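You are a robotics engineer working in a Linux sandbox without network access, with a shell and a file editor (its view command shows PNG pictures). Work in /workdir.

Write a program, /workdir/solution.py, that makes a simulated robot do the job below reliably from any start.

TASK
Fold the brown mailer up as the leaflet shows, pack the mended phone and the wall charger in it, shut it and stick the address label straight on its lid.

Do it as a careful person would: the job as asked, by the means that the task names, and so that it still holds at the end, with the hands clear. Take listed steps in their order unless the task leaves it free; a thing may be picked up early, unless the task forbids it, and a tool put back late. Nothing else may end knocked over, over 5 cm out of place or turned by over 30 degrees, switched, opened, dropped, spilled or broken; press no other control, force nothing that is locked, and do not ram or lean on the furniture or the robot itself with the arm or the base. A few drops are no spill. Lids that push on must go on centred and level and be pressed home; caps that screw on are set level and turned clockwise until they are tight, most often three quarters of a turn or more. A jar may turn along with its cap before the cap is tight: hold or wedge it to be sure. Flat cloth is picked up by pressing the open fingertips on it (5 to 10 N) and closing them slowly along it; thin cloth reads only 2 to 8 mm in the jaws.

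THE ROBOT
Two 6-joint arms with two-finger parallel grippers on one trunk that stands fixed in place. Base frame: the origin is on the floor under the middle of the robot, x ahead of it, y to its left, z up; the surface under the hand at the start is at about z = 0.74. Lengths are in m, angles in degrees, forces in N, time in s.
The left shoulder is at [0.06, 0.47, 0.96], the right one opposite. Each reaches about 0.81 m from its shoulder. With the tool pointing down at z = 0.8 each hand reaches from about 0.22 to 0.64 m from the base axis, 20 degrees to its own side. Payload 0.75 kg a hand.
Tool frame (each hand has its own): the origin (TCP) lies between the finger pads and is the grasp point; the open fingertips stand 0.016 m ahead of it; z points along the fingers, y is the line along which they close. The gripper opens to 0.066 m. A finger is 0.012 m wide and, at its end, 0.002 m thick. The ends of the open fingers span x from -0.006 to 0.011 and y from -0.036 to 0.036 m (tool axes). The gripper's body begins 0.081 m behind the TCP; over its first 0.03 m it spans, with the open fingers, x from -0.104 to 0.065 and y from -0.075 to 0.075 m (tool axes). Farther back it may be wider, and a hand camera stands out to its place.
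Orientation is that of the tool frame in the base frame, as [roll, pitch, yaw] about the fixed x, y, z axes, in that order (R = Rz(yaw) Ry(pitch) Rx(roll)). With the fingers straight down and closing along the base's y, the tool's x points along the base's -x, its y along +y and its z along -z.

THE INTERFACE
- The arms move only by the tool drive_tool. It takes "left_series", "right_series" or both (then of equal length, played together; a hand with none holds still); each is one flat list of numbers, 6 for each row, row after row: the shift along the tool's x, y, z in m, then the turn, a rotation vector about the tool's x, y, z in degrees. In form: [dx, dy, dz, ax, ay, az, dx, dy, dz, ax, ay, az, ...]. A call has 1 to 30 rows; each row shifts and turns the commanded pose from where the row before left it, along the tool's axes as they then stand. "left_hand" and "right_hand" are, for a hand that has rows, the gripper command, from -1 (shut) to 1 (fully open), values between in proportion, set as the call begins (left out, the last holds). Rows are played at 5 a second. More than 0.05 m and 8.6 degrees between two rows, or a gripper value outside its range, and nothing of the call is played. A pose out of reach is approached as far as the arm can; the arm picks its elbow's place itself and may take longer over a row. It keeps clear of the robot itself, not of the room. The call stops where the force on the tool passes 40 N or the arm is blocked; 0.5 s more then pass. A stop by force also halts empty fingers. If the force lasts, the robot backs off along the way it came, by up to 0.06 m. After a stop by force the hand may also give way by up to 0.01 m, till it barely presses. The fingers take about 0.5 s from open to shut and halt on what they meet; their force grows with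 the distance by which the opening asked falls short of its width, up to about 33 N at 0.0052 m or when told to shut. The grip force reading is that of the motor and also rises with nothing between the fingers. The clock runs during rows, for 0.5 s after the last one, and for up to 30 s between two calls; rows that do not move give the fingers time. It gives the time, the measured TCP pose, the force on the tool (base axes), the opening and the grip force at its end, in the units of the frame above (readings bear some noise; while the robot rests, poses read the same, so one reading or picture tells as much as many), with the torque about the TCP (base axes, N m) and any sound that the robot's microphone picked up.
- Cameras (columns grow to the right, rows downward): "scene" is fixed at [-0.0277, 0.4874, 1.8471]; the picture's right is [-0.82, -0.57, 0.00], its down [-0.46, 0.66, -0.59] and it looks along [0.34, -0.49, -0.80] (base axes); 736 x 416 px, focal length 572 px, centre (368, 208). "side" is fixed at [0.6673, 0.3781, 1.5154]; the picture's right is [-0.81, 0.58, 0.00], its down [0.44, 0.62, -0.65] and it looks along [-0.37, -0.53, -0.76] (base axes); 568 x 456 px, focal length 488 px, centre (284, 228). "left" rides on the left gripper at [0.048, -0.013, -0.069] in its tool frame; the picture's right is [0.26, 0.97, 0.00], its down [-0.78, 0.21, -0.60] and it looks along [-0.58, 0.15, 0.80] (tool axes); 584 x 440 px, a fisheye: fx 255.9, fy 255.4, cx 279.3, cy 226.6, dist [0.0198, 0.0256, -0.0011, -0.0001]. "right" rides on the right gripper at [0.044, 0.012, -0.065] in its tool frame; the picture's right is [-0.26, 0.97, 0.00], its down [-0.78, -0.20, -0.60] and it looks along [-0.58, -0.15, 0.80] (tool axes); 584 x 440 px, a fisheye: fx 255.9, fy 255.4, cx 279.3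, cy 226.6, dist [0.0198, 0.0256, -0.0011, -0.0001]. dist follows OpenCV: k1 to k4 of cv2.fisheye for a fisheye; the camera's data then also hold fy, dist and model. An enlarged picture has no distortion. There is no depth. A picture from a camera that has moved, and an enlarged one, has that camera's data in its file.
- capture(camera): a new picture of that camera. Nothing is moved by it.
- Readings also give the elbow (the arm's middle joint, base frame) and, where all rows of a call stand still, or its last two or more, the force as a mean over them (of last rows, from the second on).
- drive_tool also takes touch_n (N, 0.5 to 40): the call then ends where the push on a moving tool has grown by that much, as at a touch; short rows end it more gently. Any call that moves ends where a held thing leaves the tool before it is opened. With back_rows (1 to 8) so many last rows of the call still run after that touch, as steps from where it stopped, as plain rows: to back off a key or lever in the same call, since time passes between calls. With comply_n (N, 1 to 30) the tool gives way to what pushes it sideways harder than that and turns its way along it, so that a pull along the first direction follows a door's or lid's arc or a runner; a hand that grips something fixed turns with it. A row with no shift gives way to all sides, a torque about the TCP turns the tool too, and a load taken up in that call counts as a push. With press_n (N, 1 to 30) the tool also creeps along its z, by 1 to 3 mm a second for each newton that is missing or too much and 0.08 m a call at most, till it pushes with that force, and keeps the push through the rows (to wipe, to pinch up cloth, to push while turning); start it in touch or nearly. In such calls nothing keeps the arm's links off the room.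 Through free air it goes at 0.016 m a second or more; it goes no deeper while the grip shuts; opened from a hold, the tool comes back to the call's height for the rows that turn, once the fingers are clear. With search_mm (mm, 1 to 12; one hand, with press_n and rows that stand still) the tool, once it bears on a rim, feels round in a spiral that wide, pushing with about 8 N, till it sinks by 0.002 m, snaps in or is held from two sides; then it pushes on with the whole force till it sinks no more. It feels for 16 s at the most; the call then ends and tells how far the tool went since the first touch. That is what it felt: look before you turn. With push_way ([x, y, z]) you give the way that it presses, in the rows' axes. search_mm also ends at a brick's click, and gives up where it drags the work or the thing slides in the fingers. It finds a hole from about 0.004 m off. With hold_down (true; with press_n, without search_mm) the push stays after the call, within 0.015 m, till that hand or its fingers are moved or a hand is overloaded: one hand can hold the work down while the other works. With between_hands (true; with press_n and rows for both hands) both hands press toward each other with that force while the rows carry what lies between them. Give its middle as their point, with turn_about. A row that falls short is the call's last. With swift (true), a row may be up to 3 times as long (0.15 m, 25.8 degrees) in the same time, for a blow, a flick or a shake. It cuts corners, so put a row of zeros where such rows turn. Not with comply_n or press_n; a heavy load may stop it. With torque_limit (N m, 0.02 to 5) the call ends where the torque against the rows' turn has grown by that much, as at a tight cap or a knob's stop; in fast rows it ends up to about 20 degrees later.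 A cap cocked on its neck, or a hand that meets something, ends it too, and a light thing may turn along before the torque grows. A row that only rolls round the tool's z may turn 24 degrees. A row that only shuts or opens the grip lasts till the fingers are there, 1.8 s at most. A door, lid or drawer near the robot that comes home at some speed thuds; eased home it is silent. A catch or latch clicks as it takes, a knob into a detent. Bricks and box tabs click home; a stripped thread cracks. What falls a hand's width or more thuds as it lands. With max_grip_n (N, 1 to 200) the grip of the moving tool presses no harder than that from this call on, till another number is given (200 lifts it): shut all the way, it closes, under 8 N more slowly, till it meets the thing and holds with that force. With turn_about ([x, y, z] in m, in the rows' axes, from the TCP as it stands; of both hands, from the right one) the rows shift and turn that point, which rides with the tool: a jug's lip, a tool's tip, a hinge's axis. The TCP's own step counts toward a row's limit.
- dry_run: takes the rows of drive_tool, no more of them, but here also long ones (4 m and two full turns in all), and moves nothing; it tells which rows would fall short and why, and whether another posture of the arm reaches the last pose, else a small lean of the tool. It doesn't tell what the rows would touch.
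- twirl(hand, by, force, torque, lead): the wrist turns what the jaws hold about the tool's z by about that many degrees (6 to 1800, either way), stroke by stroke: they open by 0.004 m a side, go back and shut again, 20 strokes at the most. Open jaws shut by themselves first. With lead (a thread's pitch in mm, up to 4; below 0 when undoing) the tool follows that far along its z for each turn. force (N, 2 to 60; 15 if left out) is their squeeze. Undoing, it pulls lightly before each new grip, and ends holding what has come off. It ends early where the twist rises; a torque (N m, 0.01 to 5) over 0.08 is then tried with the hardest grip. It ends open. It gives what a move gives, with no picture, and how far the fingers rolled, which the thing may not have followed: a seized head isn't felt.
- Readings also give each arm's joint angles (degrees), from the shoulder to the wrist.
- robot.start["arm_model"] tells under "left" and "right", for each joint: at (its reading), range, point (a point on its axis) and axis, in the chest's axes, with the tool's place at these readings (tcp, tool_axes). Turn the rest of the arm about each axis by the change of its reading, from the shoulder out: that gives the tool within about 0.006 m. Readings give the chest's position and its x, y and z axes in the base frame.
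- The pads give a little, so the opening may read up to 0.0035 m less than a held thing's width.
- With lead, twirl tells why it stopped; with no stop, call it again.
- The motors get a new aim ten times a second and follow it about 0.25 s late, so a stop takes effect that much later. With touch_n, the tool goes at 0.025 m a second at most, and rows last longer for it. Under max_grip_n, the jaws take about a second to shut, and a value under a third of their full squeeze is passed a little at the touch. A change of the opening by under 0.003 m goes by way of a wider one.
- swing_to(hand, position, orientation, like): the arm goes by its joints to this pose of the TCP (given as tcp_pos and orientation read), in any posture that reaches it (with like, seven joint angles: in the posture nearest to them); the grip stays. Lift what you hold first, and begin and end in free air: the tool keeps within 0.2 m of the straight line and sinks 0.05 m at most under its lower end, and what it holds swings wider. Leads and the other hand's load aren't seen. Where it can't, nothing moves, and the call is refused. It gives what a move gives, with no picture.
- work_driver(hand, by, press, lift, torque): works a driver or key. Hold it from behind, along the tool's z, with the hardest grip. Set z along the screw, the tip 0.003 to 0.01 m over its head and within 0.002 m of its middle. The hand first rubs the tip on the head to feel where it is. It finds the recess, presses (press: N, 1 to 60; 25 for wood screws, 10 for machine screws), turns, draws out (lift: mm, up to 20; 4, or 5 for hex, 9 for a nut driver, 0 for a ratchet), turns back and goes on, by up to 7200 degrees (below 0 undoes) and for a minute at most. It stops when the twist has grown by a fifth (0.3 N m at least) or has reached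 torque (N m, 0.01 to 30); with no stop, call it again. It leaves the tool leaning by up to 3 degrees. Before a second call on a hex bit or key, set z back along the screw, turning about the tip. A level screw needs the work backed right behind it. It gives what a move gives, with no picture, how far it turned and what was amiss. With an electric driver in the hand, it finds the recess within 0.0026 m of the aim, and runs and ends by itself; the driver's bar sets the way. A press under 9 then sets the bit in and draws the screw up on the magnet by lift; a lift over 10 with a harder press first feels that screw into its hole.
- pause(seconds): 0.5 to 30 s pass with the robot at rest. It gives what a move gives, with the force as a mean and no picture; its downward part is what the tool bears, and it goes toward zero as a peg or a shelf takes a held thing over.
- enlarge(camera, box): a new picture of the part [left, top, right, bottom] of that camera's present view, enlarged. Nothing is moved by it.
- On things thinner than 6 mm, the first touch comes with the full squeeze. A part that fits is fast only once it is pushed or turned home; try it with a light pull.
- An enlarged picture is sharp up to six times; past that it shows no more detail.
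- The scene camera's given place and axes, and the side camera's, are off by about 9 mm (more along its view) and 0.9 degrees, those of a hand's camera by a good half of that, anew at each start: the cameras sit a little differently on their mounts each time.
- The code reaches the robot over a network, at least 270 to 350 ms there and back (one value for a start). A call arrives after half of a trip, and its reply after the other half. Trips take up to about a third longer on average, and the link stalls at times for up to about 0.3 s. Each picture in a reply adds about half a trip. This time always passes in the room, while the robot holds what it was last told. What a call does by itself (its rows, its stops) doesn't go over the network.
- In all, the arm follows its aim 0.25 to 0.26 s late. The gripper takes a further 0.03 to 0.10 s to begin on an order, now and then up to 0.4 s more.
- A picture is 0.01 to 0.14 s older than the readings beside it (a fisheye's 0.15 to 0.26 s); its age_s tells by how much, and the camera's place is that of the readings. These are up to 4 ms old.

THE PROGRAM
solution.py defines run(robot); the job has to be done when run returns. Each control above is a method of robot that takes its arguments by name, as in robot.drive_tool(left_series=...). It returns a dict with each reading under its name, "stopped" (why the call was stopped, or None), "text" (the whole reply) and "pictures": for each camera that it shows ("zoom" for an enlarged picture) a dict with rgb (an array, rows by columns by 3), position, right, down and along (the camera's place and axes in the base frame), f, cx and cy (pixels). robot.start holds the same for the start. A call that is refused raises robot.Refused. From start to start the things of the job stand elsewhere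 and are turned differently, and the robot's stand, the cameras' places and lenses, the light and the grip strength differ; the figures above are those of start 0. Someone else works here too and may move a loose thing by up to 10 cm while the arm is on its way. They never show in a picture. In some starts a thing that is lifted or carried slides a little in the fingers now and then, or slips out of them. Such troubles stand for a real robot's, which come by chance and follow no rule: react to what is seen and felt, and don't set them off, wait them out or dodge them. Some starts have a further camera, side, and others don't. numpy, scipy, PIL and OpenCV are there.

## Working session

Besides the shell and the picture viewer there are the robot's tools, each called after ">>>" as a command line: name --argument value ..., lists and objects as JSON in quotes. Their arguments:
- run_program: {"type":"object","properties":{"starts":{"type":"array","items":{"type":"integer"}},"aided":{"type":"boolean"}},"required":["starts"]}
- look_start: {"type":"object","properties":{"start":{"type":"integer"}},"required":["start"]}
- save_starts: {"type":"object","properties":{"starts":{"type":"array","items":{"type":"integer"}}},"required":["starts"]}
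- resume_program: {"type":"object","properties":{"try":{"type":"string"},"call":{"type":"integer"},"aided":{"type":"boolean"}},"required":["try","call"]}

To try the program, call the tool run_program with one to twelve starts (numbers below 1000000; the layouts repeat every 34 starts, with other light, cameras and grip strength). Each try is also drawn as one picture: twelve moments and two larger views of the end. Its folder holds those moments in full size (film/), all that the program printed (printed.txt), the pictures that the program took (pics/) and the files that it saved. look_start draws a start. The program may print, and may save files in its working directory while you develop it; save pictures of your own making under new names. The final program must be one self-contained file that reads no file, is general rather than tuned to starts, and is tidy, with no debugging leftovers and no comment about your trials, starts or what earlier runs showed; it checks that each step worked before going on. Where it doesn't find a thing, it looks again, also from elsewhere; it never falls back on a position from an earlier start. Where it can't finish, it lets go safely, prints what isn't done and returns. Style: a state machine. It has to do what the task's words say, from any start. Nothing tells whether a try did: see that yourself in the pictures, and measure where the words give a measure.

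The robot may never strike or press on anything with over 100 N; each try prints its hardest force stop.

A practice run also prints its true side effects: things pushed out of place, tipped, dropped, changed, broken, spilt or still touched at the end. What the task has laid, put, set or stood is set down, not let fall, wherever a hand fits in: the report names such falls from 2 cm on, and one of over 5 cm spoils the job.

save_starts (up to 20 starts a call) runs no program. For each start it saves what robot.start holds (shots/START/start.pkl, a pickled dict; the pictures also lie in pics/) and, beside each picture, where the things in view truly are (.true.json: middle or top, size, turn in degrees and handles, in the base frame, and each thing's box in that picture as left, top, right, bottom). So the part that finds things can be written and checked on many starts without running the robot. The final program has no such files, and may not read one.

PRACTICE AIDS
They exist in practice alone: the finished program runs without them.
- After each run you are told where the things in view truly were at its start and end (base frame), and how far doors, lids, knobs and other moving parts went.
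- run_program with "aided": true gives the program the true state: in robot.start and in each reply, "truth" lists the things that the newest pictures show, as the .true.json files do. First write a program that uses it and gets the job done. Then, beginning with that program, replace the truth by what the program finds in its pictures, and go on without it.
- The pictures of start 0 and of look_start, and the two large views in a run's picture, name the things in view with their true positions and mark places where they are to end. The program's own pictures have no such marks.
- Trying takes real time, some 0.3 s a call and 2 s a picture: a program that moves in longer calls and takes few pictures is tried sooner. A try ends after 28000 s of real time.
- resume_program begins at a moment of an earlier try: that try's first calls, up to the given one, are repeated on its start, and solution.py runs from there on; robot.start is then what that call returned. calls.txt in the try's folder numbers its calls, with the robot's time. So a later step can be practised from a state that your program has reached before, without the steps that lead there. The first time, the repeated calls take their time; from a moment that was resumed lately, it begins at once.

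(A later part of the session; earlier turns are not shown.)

```bash
cd /workdir; cat src/poses.py; sed -n 1,260p src/job.py
```

```text
# ---------------------------------------------------------------- hand poses in the mailer's frame

def hand(side, tip, lean=(0, 0), spin=-90, finger=None, gap=66, low=False):
    """A hand pose (mm), written for the right hand and mirrored for the left.

    lean: to where the hand leans from its tip, along u and v; spin: on which side its camera is;
    finger: the tip is that of the finger on this side; low: the tip's lowest corner counts."""
    mirror = np.array([SIGN[side], 1, 1])
    z = -unit([*np.tan(np.radians(lean)), 1]) * mirror
    R = axes(z, np.cross(-UP, np.array([cosd(spin), sind(spin), 0]) * mirror))
    p = np.array(tip, float) * mirror / 1000
    if finger is not None:
        p -= R[:, 1] * np.sign(R[:, 1] @ (np.array([*finger, 0]) * mirror)) * gap / 2000
    if low:
        p[2] += 0.005 * abs(R[2, 0]) + 0.002 * abs(R[2, 1])
    return pose(p, R)


def touching(side, name, spot, folds, lean, spin, off=0):
    """The pose that lays shut fingertips on the outer face of a panel of the right half, or off mm from it.

    Where the finger's flank would meet the panel's edge first, the tip stands that much farther off."""
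    P = panel_poses(folds)[name]
    normal, edge = -P[:3, 2], apply(P, RIM[RIM_PANEL == NAMES.index(name)])
    tip = apply(P, [spot[0] / 1000, spot[1] / 1000, 0]) * 1000
    tip += normal * (np.abs(normal @ hand('right', tip, lean, spin)[:3, :2]) @ [5, 2])
    while hand_distance(hand('right', tip, lean, spin), 0, edge).min() < 0:
        tip += normal
    return hand(side, tip + off * normal, lean, spin)


def on_card(side, u, v, lean, spin=-90):
    return hand(side, [u, v, CARD * 1000], lean, spin, low=True)


def across_ear(side, lean, z=1, v=51.3, gap=62, rock=0, u=98):
    """The open hand across a front ear, turned about the fingertip that stands v before the floor's middle."""
    turned = pose(np.array([SIGN[side] * u, -v, z]) / 1000, rot([-np.radians(lean), 0, 0]))
    return turned @ hand(side, [0, 0, 0], (rock, 0), 0, (0, 1), gap)


def tipping(grasp, a):
    """The hand that holds the front wall upright, with the floor tipped up about the back crease."""
    return pose([0, 0.103 * (1 - cosd(a)), 0.103 * sind(a)]) @ grasp


def before_front(side, a, off=0):
    """Shut fingers whose flank meets the front wall's edge."""
    return hand(side, [25, -61 - 59 * cosd(a) - off, max(6, 59 * sind(a) - 15)], (22, -5))


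def on_front(side, a):
    return touching(side, 'front', (25, -96), {'front': a}, (22, -5), -90)


def behind_back(side, a, inward=0):
    """Shut fingers under the lid, then ever nearer to the back crease as the wall goes over."""
    r = np.interp(a, [85, 135, 142], [180, 70, 50]) - inward
    lean = np.interp(a, [70, 125], [58, 20]), np.interp(a, [70, 110], [0, 10])
    return hand(side, [np.interp(a, [85, 140], [45, 10]), 51.5 + r * cosd(a) + 6 * sind(a), r * sind(a) - 3 * cosd(a)], lean)


def holding(side, front, u=45, lean=25, tilt=0):
    return hand(side, [u, -51.5 - 45 * cosd(front) + tilt / 4, 32], (lean, tilt), 180)


def on_ear(side, wall, a, off=0):
    """Shut fingers behind an ear. At a back ear they begin low, lest the wall lean in, and lean away from the lid's wing."""
    if a < 0:
        return pose([0, -WALLS[wall] * 0.05 * sind(a), 0]) @ on_ear(side, wall, 0, off)
    folds = {'front': 90, 'back': np.interp(a, [90, 165], [88, 66]), f'right {wall} ear': a}
    if wall == 'front':
        return touching(side, 'right front ear', (118, -77), folds, (53, np.interp(a, [60, 120], [0, -10])), -100, off)
    lean = np.interp(a, [0, 130], [50, 42]), np.interp(a, [0, 45, 90], [0, -12, -20])
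    return touching(side, 'right back ear', (120, np.interp(a, [30, 90], [70, 77])), folds, lean, -88, off)


def on_back(side, a, off=0):
    return touching(side, 'right wing', (97, 135), {'back': a}, (55, 5), -90, off)


def under_side(side, u):
    return hand(side, [u, -12, 22], (50, 0))


def on_side(side, a, off=0):
    lean, spin = np.interp(a, [25, 45, 70, 92], [50, 42, 32, 22]), np.interp(a, [45, 70, 92], [-90, -45, 30])
    return touching(side, 'right inner', (186, -12), {'right outer': a}, (lean, 0), spin, off)


def astride_side(side, u, z, lean, gap):
    return hand(side, [u, -8, z], (lean, -6), 90, (-1, 0), gap)


def on_roof(side, outer, top, inner, off=0):
    """The open hand's inner finger on an inner wall that is bent over already."""
    tip = apply(panel_poses({'right outer': outer, 'right top': top, 'right inner': inner})['right inner'], [0.186, 0, -off / 1000])
    return astride_side(side, tip[0] * 1000, tip[2] * 1000, 16, 48)


def on_rim(side, z, u=79.5, outer=90):
    wall = lambda a: panel_poses({f'{side} outer': a})[f'{side} outer']
    return wall(outer) @ inv(wall(90)) @ hand(side, [u, -8, z], (0, -12), 0)


def on_wing(side, a, off=0):
    folds = {'back': np.interp(a, [80, 130], [91, 84]), 'lid': np.interp(a, [70, 140], [10, -8]), 'right wing': a}
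    return touching(side, 'right wing', (117, 155), folds, (55, np.interp(a, [60, 150], [0, -25])), -90, off)


def pinching_tuck(side, back, lid, tuck):
    frame = lambda **folds: panel_poses({'back': back, **folds})['tuck']
    tip = apply(frame(), [0, 0.246, CARD / 2]) * 1000
    return frame(lid=lid, tuck=tuck) @ inv(frame()) @ hand(side, [20, *tip[1:]], (20, 4), 180)


def steadying(side, z):
    return hand(side, [86, 0, z], (42, 0), 0, gap=60, low=True)


def lid_spot(r, lid, tuck=0):
    """A spot (mm) on the outside of the tuck flap, r beyond its crease, or on the lid if r is below zero."""
    poses = panel_poses({'back': np.interp(lid, [-45, -30], [85, 89]), 'lid': lid, 'tuck': tuck})
    return apply(poses['tuck' if r > 0 else 'lid'], [0.02, 0.2102 + r / 1000, 0]) * 1000


def behind_lid(side, lid, r, lean, off=0):
    """The open hand's far finger behind the lid, r from the tuck flap's crease."""
    tip = max(lid_spot(-r, lid), lid_spot(0, lid) - r * np.array([0, sind(lean), cosd(lean)]), key=lambda p: p[1])
    return hand(side, tip + [0, off, 0], (10, lean), 180, (0, 1))


def astride_lid(side, lid, tuck, a, b):
    """One finger on the lid and one on the tuck flap, a and b from their crease: the pose and the opening."""
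    A, B = lid_spot(-a, lid), lid_spot(b, lid, tuck)
    gap = np.linalg.norm(A - B)
    return hand(side, A, (10, np.degrees(np.arcsin((B[2] - A[2]) / gap))), 180, (0, 1), gap), gap / 1000


def on_lid(side, lid, lean=0, gap=66):
    return hand(side, lid_spot(-47, lid), (10, lean), 180, (0, 1), gap)


def gripping(lean, z):
    """The right hand across the middle of a thing that lies with its length along u."""
    return hand('right', [0, 0, z], (lean, 0), 180)


def pinching_label(swing, spin, back=0, up=0):
    """The left hand at the near end of the label, in the label's frame; it may swing about its closing line."""
    T = hand('left', [0, -28 - back, up], (0, -50), spin)
    return T @ pose(R=rot([0, np.radians(swing), 0]))


LABEL_SPOT = pose([0.016, 0, 0.061])
LABEL_GRIPS = ((0, 0), (0, 180), (20, 0), (-20, 180), (40, 0), (-40, 180), (-40, 0), (40, 180))


def laying(grip, a, up=0, back=0):
    """The hand that holds the label by its near end, with its far end on the lid and a degrees between them."""
    return LABEL_SPOT @ pinching_label(*grip, 66 * cosd(a) - 65 + back, 66 * sind(a) + up)


def label_in_fingers(grip):
    """The label's frame in that of the hand, once it stands straight out from the fingers."""
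    return inv(pinching_label(*grip)) @ pose([0, -0.028, 0], rot([np.radians(-40), 0, 0])) @ pose([0, 0.028, 0])


def on_label(u=0, v=25, z=0):
    return LABEL_SPOT @ hand('right', [u, v, z], (25, 28), 180, low=True)


def dabbing(v, z=0):
    return LABEL_SPOT @ hand('right', [0, v, z], (0, 0), -90)

# ---------------------------------------------------------------- the job

ROLLING = ((82, 82, 12, 45, 1), (73, 72, 5, 45, 2), (69, 62, 0, 45, 4), (69, 59, 0, 45, 4.5), (48, 60, 0, 49, 1.5),
           (47, 50, 0, 48, 1), (52, 38, 0, 42, 1), (58, 26, 0, 34, 1), (59, 11, 0, 32, 0))   # u, z, lean, opening, force
TILTING = ((-35, 16, 0), (-20, 16, 3), (-5, 16, 15), (8, 17, 28), (16, 20, 36), (24, 23, 36))
TUCKING = ((28, 68, 26, 38), (35, 82, 33, 36), (42, 96, 40, 35), (49, 108, 46, 34), (57, 116, 50, 34), (66, 114, 51, 32),
           (74, 108, 49, 24), (80, 102, 47, 15))


class Job(Planner):
    """The states. Each looks, does what is left of its step, checks it and names the next state."""

    def __init__(self, robot):
        super().__init__(robot)
        self.packed, self.failures = [], Counter()

    def survey(self):
        """Find the blank, look at it from all round to learn the true places of hands and cameras, and map the table."""
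        for side, arm in self.arm.items():
            self.swing(side, arm.q)
        score, box = find_blank([self.capture(name) for name in self.cameras])
        self.box = box if score > 0.35 else on_table(0.3, 0, -90)
        pictures = self.tour()
        self.keep('tour', pictures)  #dev
        score, self.box = find_blank(pictures)
        if score < 0.3 or self.calibrate(pictures) < 5:
            raise Trouble('the flat mailer is not found')
        pictures = [p for p in pictures if p.name in SIDES or p.name in self.trusted]
        things = self.find_all(pictures)
        self.room = Room(*relief(pictures, self.box, things), things)
        return 'clear_table'

    def clear_table(self):
        """Set aside goods that lie close to the blank or where the open lid will be."""
        self.clear_away(np.vstack([card_points(self.box, self.folds), grid(np.arange(0.3, 0.58, 0.012), np.arange(-0.12, 0.2, 0.012), [TABLE])]))
        return 'crease_front'

    def expect(self, least, *creases):
        """Look at these creases; they have to be folded at least so far."""
        self.look(*creases)
        for crease in creases:
            if self.folds[crease] < least:
                raise Trouble(f'the {crease} stands at {self.folds[crease]:.0f} degrees')

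    def crease_front(self):
        """Give the front wall a first bend, so that a finger can push it up."""
        self.look('front')
        if self.folds['front'] > 16:
            return 'stand_front'
        floor = lambda s: (s, on_card(s, 62, -5, (32, 0)), 0)
        turns = ((-2, 0, 98), (56, 0, 98), (26, 22, 98), (0, 22, 98), (0, 10, 146))
        side = self.make_room({s: [floor(OTHER[s])] + [(s, across_ear(s, a, rock=rock, u=u), OPEN) for a, rock, u in turns] for s in BOTH})
        self.park(side)
        self.press(10, floor(OTHER[side]))
        for lean in (-2, -1, -3, -2):
            self.lever(side, lean)
            self.look('front')
            if self.folds['front'] > 16:
                break
        self.park(side)
        self.lift_off(OTHER[side])
        self.park(OTHER[side])
        self.expect(16, 'front')
        return 'stand_front'

    def lever(self, side, lean):
        """Grip a front ear by its edges, with one fingertip in the slit beside it, and turn it about the front crease."""
        arm, at = self.arm[side], lambda *args, **more: across_ear(side, *args, **more)
        self.travel(side, self.box @ at(lean, 18 + 59 * sind(self.folds['front'])), 0.062)
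        self.work(side, [at(lean, 10)], step=0.006)
        self.settle(side)
        self.look(near=side)
        self.work(side, [at(lean, 4)])
        self.settle(side)
        self.work(side, [at(lean)], step=0.003)
        try:
            self.bear_down(14, side)
            self.st('landed', side)  #dev
            for squeeze in (20, 26):
                self.close(side, 0.042, squeeze, wait=6)
            self.st('squeezed', side)  #dev
            for angles, force in (((4, 10), 15), ((16, 22, 28), 15), ((34, 40, 46), 15), ((51, 56), 11), ((48, 40, 32, 26), 3)):
                if 0.0495 < arm.gap < 0.0545:
                    self.work(side, [at(a, 1, 53.5, arm.gap * 1000) for a in angles], (0, 0, -force), sliding=True)
                    self.st('turned', side)  #dev
                    lean = angles[-1]
            self.folds['front'] = 22 * (lean == 26)
        finally:
            self.rock_out(side)

    def rock_out(self, side):
        """Open the fingers, rock the one that is wedged in the slit loose and draw it out at the slit's end."""
        arm = self.arm[side]
        T = inv(self.box) @ arm.T
        lean = np.degrees(np.arcsin(-T[1, 2]))
        v = -T[1, 3] * 1000 - arm.gap * 500 * cosd(lean)
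        self.work(side, [across_ear(side, lean, 1.5, v, 58)], (0, 0, 0), 0.058, wait=1, sliding=True)
        self.work(side, [across_ear(side, lean, z, v, 58, rock) for z, rock in ((2, 8), (4, 22), (6, 0))], (0, 0, 2), sliding=True)
        self.work(side, [across_ear(side, lean, z, v, 58, rock, u) for z, rock, u in ((7, 15, 108), (8, 0, 125), (9, 10, 142))],
                  (2, 0, 1), step=0.008, sliding=True)
        self.st('rocked', side)  #dev
        self.work(side, [across_ear(side, lean, 35, v, 58, 10, 146)], (0, 0, 0), step=0.01, sliding=True)

    def crease_back(self):
        """With the back wall held flat, tip the floor up by the front wall."""
        wall = lambda s: (s, on_card(s, 45, 95, (28, 8)), 0)
        needs = lambda s: [wall(OTHER[s])] + [(s, tipping(holding(s, 90), a), 0.036) for a in (0, 40, 76)]
        side = self.make_room({s: needs(s) for s in BOTH})
        other = OTHER[side]
        self.hold(side)
        self.make_room({side: needs(side)})
        grasp = self.grasp(side)[1]
        self.press(12, wall(other))
        self.work(side, [tipping(grasp, a) for a in range(4, 61, 8)], (0, 0, 0), step=0.016)
        for a in (66, 71, 76, 80):
            self.work(side, [tipping(grasp, a)], step=0.016)
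            if self.grasp(side)[1][1, 3] > tipping(grasp, 65)[1, 3]:
                break
        self.st('tipped')  #dev
        self.work(side, [tipping(grasp, a) for a in (62, 52, 40)], step=0.016)
        self.relax(other)
        self.go({other: self.box @ hand(other, [120, 60, 110], (28, 0)), side: self.box @ tipping(grasp, 20)}, step=0.02)
        self.work(side, [tipping(grasp, a) for a in (10, 0)], step=0.016)
        self.folds['back'] = 30
        self.park(other)
        self.expect(21, 'back')
        self.let_go()
        return 'stand_front'

    def stand_front(self):
        """Push the front wall over, with the floor held down, so far that it stays upright."""
        start = self.folds['front']
        if start < 14:
            return 'crease_front'
        if start > 72:
            return 'stand_back' if self.folds['back'] > 20 else 'crease_back'
        floor = lambda s: (s, on_card(s, 54, 30, (28, 0)), 0)
        side = self.make_room({s: [floor(OTHER[s]), (s, before_front(s, start, 12), 0), (s, on_front(s, 155), 0)] for s in BOTH})
        other = OTHER[side]
        self.let_go()
        self.park(side)
        self.press(16, floor(other))
        self.reach(side, raised(before_front(side, start, 12), 45), 0)
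        self.work(side, [before_front(side, start, 12)], step=0.015)
        self.settle(side, within=0.002)
        for a in (a for a in (start + 1, 40, 60, 90, 120, 140, 150, 155) if a > start):
            push = self.box[:3, :3] @ (np.array([0, min(2.5 / sind(a) + 1.5, 8), 0]) if a < 70 else 2.5 * np.array([0, sind(a), cosd(a)]))
            poses = [before_front(side, x) if x < 65 else on_front(side, x) for x in np.linspace(start, a, 4)[1:]]
            self.go({side: [self.box @ T for T in poses]}, step=0.012, force={side: push, other: -16 * UP - push * [0.4, 0.4, 0]})
            if a<95: self.st('push',side)  #dev
            start = a
        self.st('front')  #dev
        self.go({side: [self.box @ on_front(side, a) for a in np.linspace(155, 70, 8)]}, force={side: np.zeros(3), other: -16 * UP})
        self.work(side, [raised(on_front(side, 70), 40)])
        self.folds['front'] = 80
        self.lift_off(other)
        self.park(other, side)
        self.expect(72, 'front')
        return 'stand_front'

    def stand_back(self):
        """Push the lid over from behind, so far that the back wall stays upright."""
        start = min(self.folds['back'], 80) - 9
        wall = lambda s: (s, on_card(s, 160, 0, (25, 0), 180), 0.06)
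        side = self.make_room({s: [wall(OTHER[s]), (s, backed(behind_back(s, start), 45), 0)]
                               + [(s, behind_back(s, a), 0) for a in (start, 60, 80, 95, 110, 125, 155)] for s in BOTH})
        self.let_go()
        self.press(15, wall(OTHER[side]))
        self.travel(side, self.box @ backed(behind_back(side, start), 45), 0)
        self.work(side, [behind_back(side, start)], step=0.015)
        push = lambda a, force: force * np.array([0, -sind(a), cosd(a)])
        for a, force in ((90, 0.5), (120, 1), (142, 2)):
            self.work(side, [behind_back(side, x) for x in np.linspace(start, a, 7)], push(a, force), step=0.025, wait=1)
            start = a
        inward, force = 0, 1
        while force < 18:
            v, z = apply(inv(self.box), self.arm[side].T[:3, 3])[1:] - [0.0515, 0]
            a, inward = np.degrees(np.arctan2(z, v)) + 10, np.clip(inward + 600 * (np.hypot(v, z) - 0.051) * (force > 1), 0, 7)
            if a > 159.5:
                break
            force += np.clip((160 - a) / 3, 1, 2)
            self.work(side, [behind_back(side, a, inward)], push(a, force), step=0.008, wait=4, sliding=True)
            if force>10: self.st(f'F{force:.0f} a{a:.0f} in{inward:.0f}', side)  #dev
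        self.work(side, [behind_back(side, 146)], (0, 0, 0))
        self.work(side, [behind_back(side, a) for a in np.linspace(140, 80, 10)] + [backed(behind_back(side, 80), 80)])
        self.folds['back'] = 90
        self.lift_off(OTHER[side])
        self.park(OTHER[side], side)
        self.look('front', 'left back ear', 'right back ear')
        self.expect(85 - 4 * self.failures['stand_back'], 'back')
        return 'fold_ears'

    def steady(self, side, needs, *grip):
        """Have the other hand hold the mailer down where this one has room for its needs."""
        self.hold(OTHER[side], *grip)
        self.make_room({side: needs})
        self.bear_down(8, OTHER[side])
        self.follow()

    def fold_ears(self):
        """Push each ear in past square, so that it springs back to square."""
        for side in SIDES:
            for wall, v in WALLS.items():
                ear = f'{side} {wall} ear'
                if self.folds[ear] > 72:
                    continue
                start = self.folds[ear]
                near = on_ear(side, wall, start, 14)
                self.steady(side, [(side, T, 0) for T in (backed(near, 40), near)]
                            + [(side, on_ear(side, wall, a), 0) for a in (0, 30, 60, 90, 130, 165)])
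                self.travel(side, self.box @ backed(near, 40), 0)
                self.work(side, [near], step=0.015)
                self.settle(side, within=0.002)
                self.sweep(side, lambda a: on_ear(side, wall, a), lambda a: (-sind(a), -v * cosd(a), 0),
                           [start - 10] + [a for a in (-5, 20, 50, 90, 130, 165) if a > start + 8], 1.4, 4)
                self.work(side, [on_ear(side, wall, a) for a in (135, 110, 95, 85)] + [backed(on_ear(side, wall, 85), 60)], (0, 0, 0), step=0.012)
                self.folds[ear] = 82
                self.expect(72, ear)
            self.right_back(side)
        return 'fold_sides'

    def right_back(self, side):
        """Ease the back wall upright again, if it has been drawn back."""
        if self.folds['back'] < 85 and self.holder == OTHER[side]:
            near = on_back(side, self.folds['back'], 12)
            self.steady(side, [(side, T, 0) for T in (backed(near, 70), near, on_back(side, 96))])
            self.travel(side, self.box @ backed(near, 70), 0)
            self.work(side, [near], step=0.02)
            self.work(side, [on_back(side, 99)], (0, -1, 0), step=0.005)
            self.work(side, [on_back(side, 86, 6)], (0, 0, 0), step=0.004)
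            self.work(side, [backed(on_back(side, 86, 12), 70)])
            self.folds['back'] = 88
            self.look('back')

    def fold_sides(self):
        """Raise each outer wall and roll its inner wall over the ears till the tab clicks into its slot."""
        for side in BOTH:
            chain = [f'{side} {part}' for part in ('outer', 'top', 'inner')]
            if self.folds[chain[0]] > 80:
                continue
            outer, top, inner = (self.folds[crease] for crease in chain)
            rolling = [(side, astride_side(side, *ROLLING[k][:4]), 0.049) for k in (0, -1)] + [(side, on_rim(side, 60), 0)]
            if top + inner > 45:
                self.steady(side, rolling + [(side, on_roof(side, outer, top, inner, 15), 0.048), (side, on_rim(side, 80, 84, outer), 0)])
                self.crease_rim(side, outer)
                top = 50
                self.travel(side, self.box @ on_roof(side, outer, top, inner, 15), 0.048)
                self.settle(side, within=0.002, tries=2)
                self.work(side, [on_roof(side, a, top, inner, -3) for a in np.linspace(outer, 86, 5)], (-0.5, 0, -0.5), step=0.008, sliding=True)
                self.st('roof', side)  #dev
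                self.roll_side(side, ROLLING[4:])
            else:
                first = [under_side(side, 235), under_side(side, 182)] if outer < 22 else [on_side(side, outer, 25)]
                self.steady(side, rolling + [(side, T, 0) for T in first + [on_side(side, 50), on_side(side, 92)]])
                self.travel(side, self.box @ first[0], 0)
                self.raise_side(side)
                self.roll_side(side, ROLLING)
            self.folds.update({f'{side} {part}': 90 for part in ROLLED}, back=86)
            self.park(side)
```

```bash
cd /workdir; sed -n 260,545p src/job.py
```

```text
            self.park(side)
            self.expect(80, chain[0])
        return 'fold_wings'

    def crease_rim(self, side, outer):
        """Draw a side that has sprung open upright by its corner, and press its rim flat."""
        self.travel(side, self.box @ on_rim(side, 80, 84, outer), 0)
        self.settle(side)
        for a in np.linspace(outer, 90, 4):
            self.work(side, [on_rim(side, 65, 84, a)], (-2.5 * cosd(a) - sind(a), 0, -2.5 * sind(a) + cosd(a)), step=0.005)
        self.st('drawn', side)  #dev
        self.work(side, [on_rim(side, 60, 81)], (0, 0, -9), step=0.003, wait=1)
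        self.st('flat', side)  #dev
        self.work(side, [on_rim(side, z, 84, a) for z, a in ((64, 85), (68, 68), (85, 55))], (0, 0, 0), step=0.008)

    def raise_side(self, side):
        """Tilt the mailer so that a finger gets under the flat side, and sweep that up."""
        other = OTHER[side]
        home, start = self.arm[other].goal, self.folds[f'{side} outer']
        reach, most = (0.212, 12) if self.folds[f'{other} outer'] < 45 else (0.09, 15)
        edge = self.box @ pose([-SIGN[side] * reach, 0, 0])
        tilted = lambda a: edge @ pose(R=rot([0, -SIGN[side] * np.radians(a), 0])) @ inv(edge) @ home
        if start < 22:
            self.go({other: [tilted(a) for a in (4, 8, most)]}, force={other: np.zeros(3)})
            self.work(side, [under_side(side, 182)], step=0.012)
            self.go({side: [self.box @ on_side(side, a) for a in (22, 30, 38)], other: [tilted(a) for a in (8, 4, 0)]}, step=0.012)
            self.bear_down(8, other)
            self.follow()
            start = 38
        self.st('lowered')  #dev
        for a in (max(start, 65), 92):
            self.work(side, [on_side(side, x) for x in np.linspace(start, a, 4)], (-0.7 * sind(a), 0, 0.7 * cosd(a)), step=0.015)
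            self.follow()
            start = a
        self.st('up')  #dev
        self.folds[f'{side} outer'] = 88
        self.look(near=side)
        self.work(side, [astride_side(side, 88, 100, 15, 0)])
        self.settle(side, within=0.002, tries=2)

    def roll_side(self, side, stages):
        """One finger keeps the outer wall up while the other turns the inner wall down and closes it against the ears."""
        at = lambda *args: astride_side(side, *args)
        gently = {'max_grip_n': 25, 'sliding': True}
        for u, z, lean, gap, force in stages:
            self.work(side, [at(u, z, lean, gap)], (0, 0, -force), gap / 1000, step=0.008, **gently)
            if z in (62,59,50,11): self.st('roll',side)  #dev
        self.work(side, [at(90 - gap, z, 0, gap) for gap, z in ((26, 11), (20, 13), (14, 15), (9, 17))], (0, 0, 1), 0,
                  step=0.004, wait=3, **gently)
        self.st('closed', side)  #dev
        self.work(side, [at(81, 12, 0, 9)], (0, 0, -7), step=0.003, sliding=True)
        self.st('down', side)  #dev
        self.close(side, 0.0085, wait=3)
        self.st('eased', side)  #dev
        self.relax(side)
        self.close(side, 0.03)
        self.st('open', side)  #dev
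        self.work(side, [at(69, 95, 0, 30)])
        self.folds.update({f'{side} {part}': a for part, a in zip(ROLLED, (90, 78, 102, 90, 90))})
        self.expect(80, f'{side} outer')
        self.work(side, [on_rim(side, 70)], gap=0, turn=8)
        self.settle(side)
        self.work(side, [on_rim(side, 61)], step=0.003)
        self.bear_down(9, side)
        self.st('rim', side)  #dev
        self.lift_off(side)

    def fold_wings(self):
        """Push each wing of the lid in past square."""
        for side, grip in (('left', (45, 25)), ('right', (20, 12))):
            wing = f'{side} wing'
            if self.folds[wing] > 84:
                continue
            start = self.folds[wing]
            near = on_wing(side, start, 34)
            self.steady(side, [(side, T, 0) for T in (backed(near, 50), near, on_wing(side, 70), on_wing(side, 172))], *grip)
            self.travel(side, self.box @ backed(near, 50), 0)
            self.work(side, [near], step=0.015)
            self.settle(side, within=0.002)
            self.sweep(side, lambda a: on_wing(side, a), lambda a: (-sind(a), -cosd(a), 0),
                       [start] + [a for a in (20, 45, 70, 100, 130, 160, 172) if a > start], 1.6, 3.5)
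            self.work(side, [on_wing(side, a) for a in (150, 130, 110, 95, 85)] + [backed(on_wing(side, 85), 60)], (0, 0, 0), step=0.012)
            self.folds[wing] = 94
            self.expect(84, wing)
        return 'fold_tuck'

    def fold_tuck(self):
        """Crease the tuck flap and lean the lid back, out of the way of the packing."""
        side = 'right'
        at = lambda lid, tuck: pinching_tuck(side, self.folds['back'], lid, tuck)
        self.look('lid', 'tuck')
        start = np.array([self.folds['lid'], self.folds['tuck']])
        self.steady(side, [(side, T, OPEN) for T in (backed(at(*start), 40), at(-46, 62), at(-92, 125))], 20, 12)
        self.travel(side, self.box @ backed(at(*start), 40), OPEN)
        self.work(side, [at(*start)], step=0.015)
        self.settle(side, within=0.002)
        if self.close(side, 0, wait=4) < 0.0008:
            raise Trouble('the tuck flap is not between the fingers')
        there_and_back = [*np.linspace(start, (-92, 125), 9)[1:], (-72, 98), (-52, 72)]
        self.work(side, [at(*folds) for folds in there_and_back], step=0.015, sliding=True)
        self.close(side, 0.04)
        self.go({side: backed(self.arm[side].goal, 50)})
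        self.folds.update(lid=-48, tuck=66)
        self.park(side)
        self.look('lid', 'tuck')
        if self.folds['lid'] > -35 or self.folds['tuck'] < 50:
            raise Trouble('the lid does not stay back')
        return 'pack'

    def pack(self):
        """Lay the phone on the floor of the box and the charger on the phone."""
        for name, floor in zip(GOODS, (CARD, CARD + SIZES['phone'][2])):
            if name in self.packed:
                continue
            self.look()
            self.find(name)
            grips = self.grips(name) or self.grips(name, mailer=False)
            if not grips:
                self.let_go()
                self.fetch(name)
            (lean, frame), spot = next(iter(grips.items())), pose([0, 0.003, floor])
            ways = {k: [('right', spot @ turn @ gripping(lean, z), 0.056) for z in (6, 90)] for k, turn in enumerate(HALF_TURNS)}
            turn = self.make_room(ways, off=[frame @ gripping(lean, z) for z in (5, 50)])
            self.let_go()
            if lean not in self.grips(name):
                self.fetch(name)
            self.pick(name, lean)
            self.go({'right': raised(self.arm['right'].goal, 30)}, step=0.015)
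            self.look()
            self.put(name, self.box @ spot @ HALF_TURNS[turn] @ gripping(lean, 6), 85 - floor * 1000)
            self.check_packed(name, self.box @ spot)
            self.packed.append(name)
        self.park('right')
        return 'shut'

    def shut(self):
        """Swing the lid over and steer the tuck flap in behind the front wall, while the other hand steadies the box."""
        side, other = 'right', 'left'
        self.look('lid', 'tuck')
        lid, stages = self.folds['lid'], list(TUCKING)
        if lid < 85:
            first = behind_lid(side, lid, 16, 0, 22) if lid < 20 else astride_lid(side, lid, self.folds['tuck'], 30, 38)[0]
            poses = [backed(first, 60), first, behind_lid(side, *TILTING[-1]), astride_lid(side, *TUCKING[3])[0], on_lid(side, 91, -9)]
            self.make_room({side: [(other, steadying(other, 60), 0.06)] + [(side, T, OPEN) for T in poses]})
            self.let_go()
            self.press(8, (other, steadying(other, 61.5), 0.06))
            self.travel(side, self.box @ poses[0], OPEN)
            self.work(side, [first], step=0.015)
            self.settle(side, within=0.003)
            if lid < 20:
                self.work(side, [behind_lid(side, *p) for p in [(lid, 16, 0), *TILTING] if p[0] >= lid], (0, -0.7, 0), step=0.015)
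            else:
                stages = [(max(lid, p[0]), *p[1:]) for p in TUCKING[1:]]
            forward = 0.3
            for stage in stages + stages[-1:] * 3:
                T, gap = astride_lid(side, *stage)
                self.work(side, [T], (0, -forward, -np.interp(stage[0], [28, 66], [0.7, 2.8])), gap, step=0.01, max_grip_n=12, sliding=True, wait=1)
                lag = self.grasp(side)[1][1, 3] - T[1, 3]
                forward = np.clip(forward + 70 * (lag - 0.002) * (stage[0] > 45), 0.3, 4)
                if stage[0] > 45: self.st(f'lid {stage[0]} F{forward:.1f}', side)  #dev
                if stage == stages[-1] and lag < 0.005:
                    break
            if lag > 0.012:
                raise Trouble('the lid does not go down')
            self.work(side, [on_lid(side, 82)], gap=OPEN, sliding=True)
            self.work(side, [on_lid(side, 91)], (0, 0, -7), step=0.004, sliding=True, wait=1)
            self.work(side, [on_lid(side, 91, -9)], turn=4)
            self.work(side, [on_lid(side, 91, -9, 54)], gap=0.048, max_grip_n=5, wait=5, sliding=True)
            self.close(side, OPEN)
            self.lift_off(*SIDES)
            self.folds.update(lid=91, tuck=88, back=89, front=89)
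            self.park(*BOTH)
            self.expect(85, 'lid')
        return 'stick_label'

    def stick_label(self):
        """Peel the label off its feeder, lay it on the lid from its far end on and press that end down."""
        self.look()
        frame = raised(self.find('label'), 75)
        taking = lambda grip: [('left', pinching_label(*grip, back, up), 0.024) for back, up in ((0, 0), (26, 0), (20, 60))]
        margins = {grip: self.hand_margin([frame], taking(grip), but=['label'])[0] for grip in LABEL_GRIPS}
        watching = on_label(85, 40, 55)
        pressing = [('right', T, 0.034) for T in (watching, on_label(), dabbing(-30), dabbing(30))]
        grip = self.make_room({grip: pressing + [('left', laying(grip, *p), 0.008) for p in ((43, 30), (25,), (8,), (8, 0, 22))]
                               for grip, margin in margins.items() if margin >= min(0.004, max(margins.values()))})
        self.take_label(frame, grip)
        self.travel('right', self.box @ watching, 0)
        self.travel('left', self.box @ laying(grip, 43, 30))
        self.look()
        self.work('left', [laying(grip, 43, 10)], step=0.01)
        self.settle('left')
        fix = self.label_in_hand(grip)
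        at = lambda *args: laying(grip, *args) @ fix
        self.work('left', [at(43, 8)], step=0.005, turn=3)
        self.settle('left')
        self.st('over')  #dev
        self.work('left', [at(a) for a in (43, 35, 27, 20, 14)] + [at(8, 0, -1)], step=0.005, sliding=True)
        self.borrowed = None
        self.work('right', [on_label(z=19), on_label(z=5)])
        self.work('right', [on_label(z=-1)], step=0.003)
        self.bear_down(5, 'right')
        self.close('left', 0.008)
        self.work('left', [at(8, 0, 20)], step=0.004, sliding=True)
        self.work('left', [at(8, 50, 30)], sliding=True)
        self.park('left')
        self.lift_off('right')
        return 'press_label'

    def take_label(self, frame, grip):
        at = lambda back, up=0: frame @ pinching_label(*grip, back, up)
        self.travel('left', at(32, 35), 0.024)
        self.settle('left', within=0.002)
        before, frame = frame, raised(self.find('label', near='left'), 75)
        if np.divide(apart(before, frame), (0.015, 10)).max() > 1:
            raise Trouble('the label has been moved')
        self.go({'left': at(24)})
        self.settle('left')
        self.go({'left': at(0)}, step=0.008)
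        self.settle('left')
        self.close('left', 0, wait=4)
        self.st('pinched', 'left')  #dev
        self.borrowed = 'left', at(0)
        self.arm['left'].load = label_in_fingers(grip), np.array([0.052, 0.074, 0.002])
        self.go({'left': [at(2, 8), at(6, 25)]}, step=0.005)
        self.go({'left': at(20, 70)}, step=0.01)

    def press_label(self):
        """Press the label on all over, from its far end to its near end."""
        self.look()
        self.travel('right', self.box @ dabbing(30, 20), 0.034)
        for v, gap in ((30, 0.034), (10, 0.034), (-10, 0.034), (-30, 0.034), (-30, 0), (-5, 0)):
            self.work('right', [dabbing(v, 10)], (0, 0, 0), gap)
            self.work('right', [dabbing(v, 3), dabbing(v, -1)], step=0.004)
            self.bear_down(5, 'right')
            self.work('right', [dabbing(v, 10)], (0, 0, 0), step=0.006)
        self.park(*BOTH)
        self.expect(85, 'lid')
        self.check_label()
        return 'done'

    def recover(self):
        """Set down what is held, get both hands clear of the work and see how it stands."""
        self.holder = None
        self.relax(*SIDES)
        if self.borrowed:
            (side, T), self.borrowed = self.borrowed, None
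            if self.arm[side].gap > 0.008 or side == 'left':
                self.travel(side, raised(T, 35))
                self.go({side: T}, step=0.008, sliding=True)
        for side, arm in self.arm.items():
            if arm.squeeze > 3 and arm.gap > 0.0008:
                self.close(side, min(OPEN, arm.gap + 0.02))
            if arm.T[2, 3] < TABLE + 0.14:
                self.back_off(side)
        if self.room:
            self.look(*CREASES)
        self.park(*SIDES)
        if self.room:
            self.look(*CREASES)


def run(robot):
    job, state = Job(robot), 'survey'
    failures = job.failures
    while state != 'done':
        try:
            state, job.spoilt = getattr(job, state)(), []
        except Again:
            failures[state] += 1
        except (Trouble, robot.Refused) as trouble:
            print(f'{state}: {trouble}')
            failures[state] += 0.4 if isinstance(trouble, Slipped) else 1
            job.spoilt.append(where(job.box))
            try:
                job.recover()
            except (Trouble, robot.Refused) as more:
                print(f'getting clear: {more}')
        if failures[state] > 6 - 3.5 * (STOP != "done"):  #dev
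            return  #dev
        if failures[state] > 6:
            print(f'The job is not done: it stops at the step {state}.')
            return
```

```bash
cd /workdir; cp -r src src_ctx13; cat tools/env.py tools/looks.py tools/evt.py; echo ------; cat tools/fake.py; echo -----; cat tools/sub.py; cat /tmp/t4.py
```

```text
import sys,pickle,glob,json,time; RESUME=None
import os
for f in ('base','motion','shape','card','room','eyes','track','things','poses','bench','sight','plan','job'):
    if os.path.exists(f'/workdir/src/{f}.py'): exec(compile(open(f'/workdir/src/{f}.py').read(),f,'exec'))
np.set_printoptions(precision=3,suppress=True,linewidth=170)
def things(k):
    out={}
    for f in glob.glob(f'/workdir/shots/{k%34}/pics/*.true.json'):
        for t in json.load(open(f))['things']: out[t['name']]=t
    return out
def start(k): return pickle.load(open(f'/workdir/shots/{k}/start.pkl','rb'))
def sheet(ims,cols,w,path='/workdir/view/a.png'):
    ims=[np.ascontiguousarray(np.clip(i,0,255).astype(np.uint8)) for i in ims]; ims=[cv2.cvtColor(i,cv2.COLOR_GRAY2RGB) if i.ndim==2 else i for i in ims]
    ims=[cv2.resize(i,(w,int(w*i.shape[0]/i.shape[1])),interpolation=cv2.INTER_AREA) for i in ims]; h=max(i.shape[0] for i in ims)
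    ims=[np.pad(i,((0,h-i.shape[0]),(0,0),(0,0))) for i in ims]; ims+=[ims[0]*0]*(-len(ims)%cols)
    cv2.imwrite(path,np.vstack([np.hstack(ims[i:i+cols]) for i in range(0,len(ims),cols)])[...,::-1])
def tag(im,t): im=np.ascontiguousarray(np.clip(im,0,255).astype(np.uint8)); cv2.putText(im,str(t),(3,18),0,.6,(255,255,0),2); return im
def load_tour(d,noside=False):
    class R: start=pickle.load(open(d+'/start.pkl','rb'))
    if noside: R.start['pictures'].pop('side',None)
    g=Job(R); g.box=find_blank([g.picture(n,x) for n,x in g.cameras.items()])[1]; P=[]
    for n,q,balls,data in pickle.load(open(d+'/tour.pkl','rb')):
        if noside and n=='side': continue
        p=Picture(data,g.eye(n,q),balls); p.name,p.q,p.raw=n,q,data['rgb']; P.append(p)
    return g,P
def overlay(p,box,folds,reach=3,scale=1):
    im=cv2.resize(p.raw,None,fx=scale,fy=scale,interpolation=cv2.INTER_CUBIC).astype(np.float32); im[...,1]+=40*(1-cv2.resize(p.clear,None,fx=scale,fy=scale)); im=np.clip(im,0,255).astype(np.uint8)
    X,*_=edges_in_view(folds,apply(inv(box),p.T[:3,3]))
    for q in p.pixels(apply(box,X)): cv2.circle(im,tuple(((q.clip(-9,3000)+.5)*scale).astype(int)),1,(255,0,0),-1)
    return im
TOURS={int(d.split('start')[1]):d for d in glob.glob('/workdir/runs/071_*')}

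def cal(k):
    g,P=load_tour(TOURS[k]); box,mount,arms=pickle.load(open(TOURS[k]+'/cal.pkl','rb'))
    g.box,g.mount=box,mount
    for s,(o,b) in arms.items(): g.arm[s].offset,g.arm[s].base=o,b
    for p in P: p.T=g.eye(p.name,p.q)
    return g,P
exec(open('/workdir/tools/snap.py').read())
_L={}
def looks(run):
    if run not in _L:
        log,L=pickle.load(open(f'/workdir/runs/{run}/log.pkl','rb'))
        files=sorted((f for f in glob.glob(f'/workdir/runs/{run}/pics/*.png') if not os.path.basename(f).startswith('000')),key=lambda f:int(os.path.basename(f).split('_')[0]))
        F=dict(zip([n for n,c,a,r in log if c in('capture','enlarge')],files))
        for i,l in enumerate(L): l['files']=[F.get(p[0]) for p in l['pics']]; l['run']=run; l['i']=i; l['n']=l['pics'][-1][0]
        _L[run]=L
    return _L[run]
def pics(l,noside=False):
    P=[]
    for (n,name,q,T,balls,meta),f in zip(l['pics'],l['files']):
        if noside and name=='side': continue
        raw=cv2.imread(f)[...,::-1]; p=Picture({**meta,'rgb':raw},T,balls); p.name,p.q,p.raw=name,q,raw; P.append(p)
    return P
def true_state(l):
    t=l['truth']; f={**l['folds'],**t['folds'],'floor':t['tilt']*(t['tilt']>4)}; return t['box'],f
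def abbr(k): return k.replace('left ','L').replace('right ','R').replace('front ear','fear').replace('back ear','bear')
def draw(fit,scale=1):
    ims=[]
    for v,s in fit.views():
        im=cv2.resize(v.raw,None,fx=scale,fy=scale,interpolation=cv2.INTER_CUBIC).astype(np.float32); im[...,1]+=25*(1-cv2.resize(v.clear,None,fx=scale,fy=scale)); im=np.clip(im,0,255).astype(np.uint8)
        e=match_edges(v,fit.box,fit.folds,int(np.clip(1.5*s+1,3,20)))
        for q,w in zip(v.pixels(e.X),e.strength): cv2.circle(im,tuple(((q.clip(-9,3000)+.5)*scale).astype(int)),1,(0,255,0) if w>.3 else (255,0,0),-1)
        ims.append(tag(im,v.name))
    return ims
def diff(l,box,folds,tol=4):
    B,F=true_state(l); d=where(inv(B)@box)*[1e3,1e3,1]
    return d,{abbr(k):(round(folds[k]),round(F[k])) for k in l['truth']['fresh']+['floor'] if abs(folds[k]-F[k])>tol}
def snapped(F): return {k:0 if abs(v)<3.5 else v for k,v in F.items()}
# python3 tools/evt.py RUN [noside] : tracker on all logged looks
exec(open('/workdir/tools/looks.py').read())
np.set_printoptions(precision=1)
noside='noside' in sys.argv; ALL='all' in sys.argv
for run in [a for a in sys.argv[1:] if a[0]=='0']:
    L=looks(run); T=0; D=[]
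    for l in L:
        if l['kind']!='look' or None in l['files']: continue
        P=pics(l,noside); t1=time.time(); f=track(P,l['box'],snapped(l['folds']),l['creases'],l['near']); T+=time.time()-t1; e=np.vstack([f.edges(),f.areas()]).sum(1)
        d,bad=diff(l,f.box,f.folds,6); B,F=true_state(l); bad={k:v for k,v in bad.items() if not(k[1:] in('top','inner','fear') and l['state']=='fold_sides' and abs(v[0]-v[1])<13)}; bad.update({abbr(k)+'?':(round(f.folds[k]),round(F[k])) for k in NAMES if k not in l['truth']['fresh'] and abs(f.folds[k]-F[k])>12 and abs(f.folds[k]-l['folds'][k])>8}); D.append(d)
        if ALL or bad or np.abs(d/[2.5,2.5,1]).max()>1 or e[1]/e[0]<.45: print(l['i'],l['state'],[abbr(c) for c in l['creases']][:4],l['near'] or '',d,bad,f'n{e[0]:.0f} f{e[1]/e[0]:.2f} b{e[2]/e[3]:.3f}')
    print(run,len(D),'looks',f'{T:.0f}s','rms',np.sqrt(np.mean(np.square(D),0)),'median',np.median(np.abs(D),0))
------
exec(open('/workdir/tools/env.py').read()); exec(open('/workdir/tools/rooms.py').read())
import traceback
V='-v' in sys.argv
_print=print
def print(*a):
    if V: _print('   ',*a)
    elif a[0] in('aside',): G.notes.append('aside '+a[1])
    elif a[0]=='route': G.notes.append(f'r{a[1]}/{a[2]}')
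    elif a[0]=='room' and 'crease_front' in callers(): G.notes.append(f'{a[1]}{(where(G.box) if a[2] is None else a[2])[2]:.0f}/{a[3]}')
    elif a[0]=='room' and a[3]<4: G.notes.append(f'{G.state}:m{a[3]}')
def callers(): return [f.name for f in traceback.extract_stack()]
class Fake(Job):
    def st(s,*a): pass
    def look(s,*a,**k): s.held=s.grasp(s.holder)[1] if s.holder else None
    def find(s,n,**k): return s.room.things[n]
    def label_in_hand(s,g): return np.eye(4)
    def check_label(s): pass
    def check_packed(s,*a): pass
    def let_go(s):
        if s.holder: s.folds['front']=50 if 'crease_back'==callers()[-3] else 82
        Job.let_go(s)
    def fetch(s,n): s.notes.append('fetch '+n); Job.fetch(s,n)
    def close(s,side,gap,most=200,wait=2):
        c=callers(); a=s.arm[side]; a.grip=gap; a.load=None
        if gap==0: gap=SIZES[s.cur][1] if 'pick' in c else .002
        if 'lever' in c and gap==.042: gap=.0517
        a.gap=gap; s.rows+=wait+3; return gap
    def pick(s,n,l): s.cur=n; Job.pick(s,n,l)
    def lead(s,aims,grip=None,force=None,free=False,wait=0,sliding=False,**o):
        n=max(map(len,aims.values())); s.rows+=n+wait+4; c=callers()
        for h,g in (grip or {}).items():
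            if g!=s.arm[h].grip: s.arm[h].gap=g
            s.arm[h].grip=g
        for h,f in (force or {}).items(): s.arm[h].force=np.array(f,float)
        for i in range(n):
            for h,p in aims.items(): s.arm[h].q=s.arm[h].aim=p[i]
            for h in aims:
                a=s.arm[h]; b=s.arm[OTHER[h]]; P=hand_points(a.T,a.gap); C=hand_points(a.true(a.drive(a.q,a.force)+SAG*a.chain.weight(a.q)),a.gap)
                m={'stand':np.maximum(C[:,0]-.179,C[:,2]-.86).min(),'obst':s.room.clearance(P,['label']*('take_label' in c or 'stick_label' in c)+([s.cur] if 'pick' in c else [])+list(GOODS)*('fetch' in c)).min(),
                   'hands':hand_distance(b.T,b.gap,P).min()-float(os.environ.get('HM',.004)),'table':P[56:,2].min()-TABLE-.005,'ease':a.ease(a.T[None])[0]/1000}
                for k,v in m.items():
                    key=f"{s.state}/{[x for x in c if x not in('lead','go','work','callers')][-1]}:{h[0]}:{k}"
                    if v<-.0015: s.bad[key]=min(s.bad.get(key,0),round(v*1000))
for k in [int(a) for a in sys.argv[1:] if a!='-v']:
    a=approx(k); G=g=Fake(a.robot); g.box,g.room=a.box,a.room; g.rows=0; g.bad={}; g.notes=[]; g.state='clear_table'; t=time.time(); g.cur=''
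    for h,arm in g.arm.items(): arm.q=arm.aim=arm.posture(g.parking(h))
    n=0
    while g.state!=os.environ.get('END','done'):
        print(g.state)
        try: g.state=getattr(g,g.state)()
        except Again:
            n+=1
            if n>9: g.notes.append('LOOP'); break
        except Exception as e:
            g.notes.append(f'FAIL {g.state} {[(f.name,f.lineno) for f in traceback.extract_tb(e.__traceback__)][1:]} {e!r}'); break
    _print(k,f'{g.rows/5:.0f}s cpu{time.time()-t:.0f}',g.notes,g.bad,flush=True)
-----
def sub(f,a,b,n=1):
    f='/workdir/src/'+f+'.py'; s=open(f).read(); assert s.count(a)>=1,(f,a[:60]); open(f,'w').write(s.replace(a,b) if n==0 else s.replace(a,b,n))
def cut(f,a,b,new):
    f='/workdir/src/'+f+'.py'; s=open(f).read(); i=s.index(a); j=s.index(b,i); open(f,'w').write(s[:i]+new+s[j:])
__name__='x'; exec(open('/tmp/t3.py').read())
if sys.argv[1]=='a':
  for k in sorted(TOURS):
    g,P=cal(k); th=things(k); o=[]
    for name in LONG:
        t=th[LONG[name]]; T,c=seek(P,name,~within(on_table(*t['centre'][:2],0),.06)); o.append(f'{name} {where(T)*[1e3,1e3,1]} {c:.2f}')
    print('false',k,*o)
else:
  for run in ('083_start0','083_start12','083_start20','083_start3'):
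    for l in looks(run):
        if l['kind'] not in('find','packed','stuck'): continue
        P=pics(l,True); name=l.get('name','label'); t=l['truth']['things'][name]; D=l['truth']['D']
        if l['kind']=='find':
            g=l['things'][name]@pose([-.009*(name=='charger')+.004,.003,0],rot([0,0,.05])); t0=time.time(); T,c=fit_face(P,name,top_of(name,g)); t1=time.time(); T2,c2=seek(P,name,within(g,.15)); t2=time.time(); T3,c3=seek(P,name,within(g,.25)&~within(g,.06))
            print(run,l['i'],name,l['near'],err(name,T,t,D),f'{c:.2f}',err(name,T2,t,D),f'{c2:.2f} false {c3:.2f}  {t1-t0:.2f} {t2-t1:.2f}')
        else:
            g=top_of(name,l['T']) if l['kind']=='packed' else l['box']@LABEL_SPOT; T,c=fit_face(P,name,g); print(run,l['i'],l['kind'],name,err(name,T,t,D),f'{c:.2f}')
```

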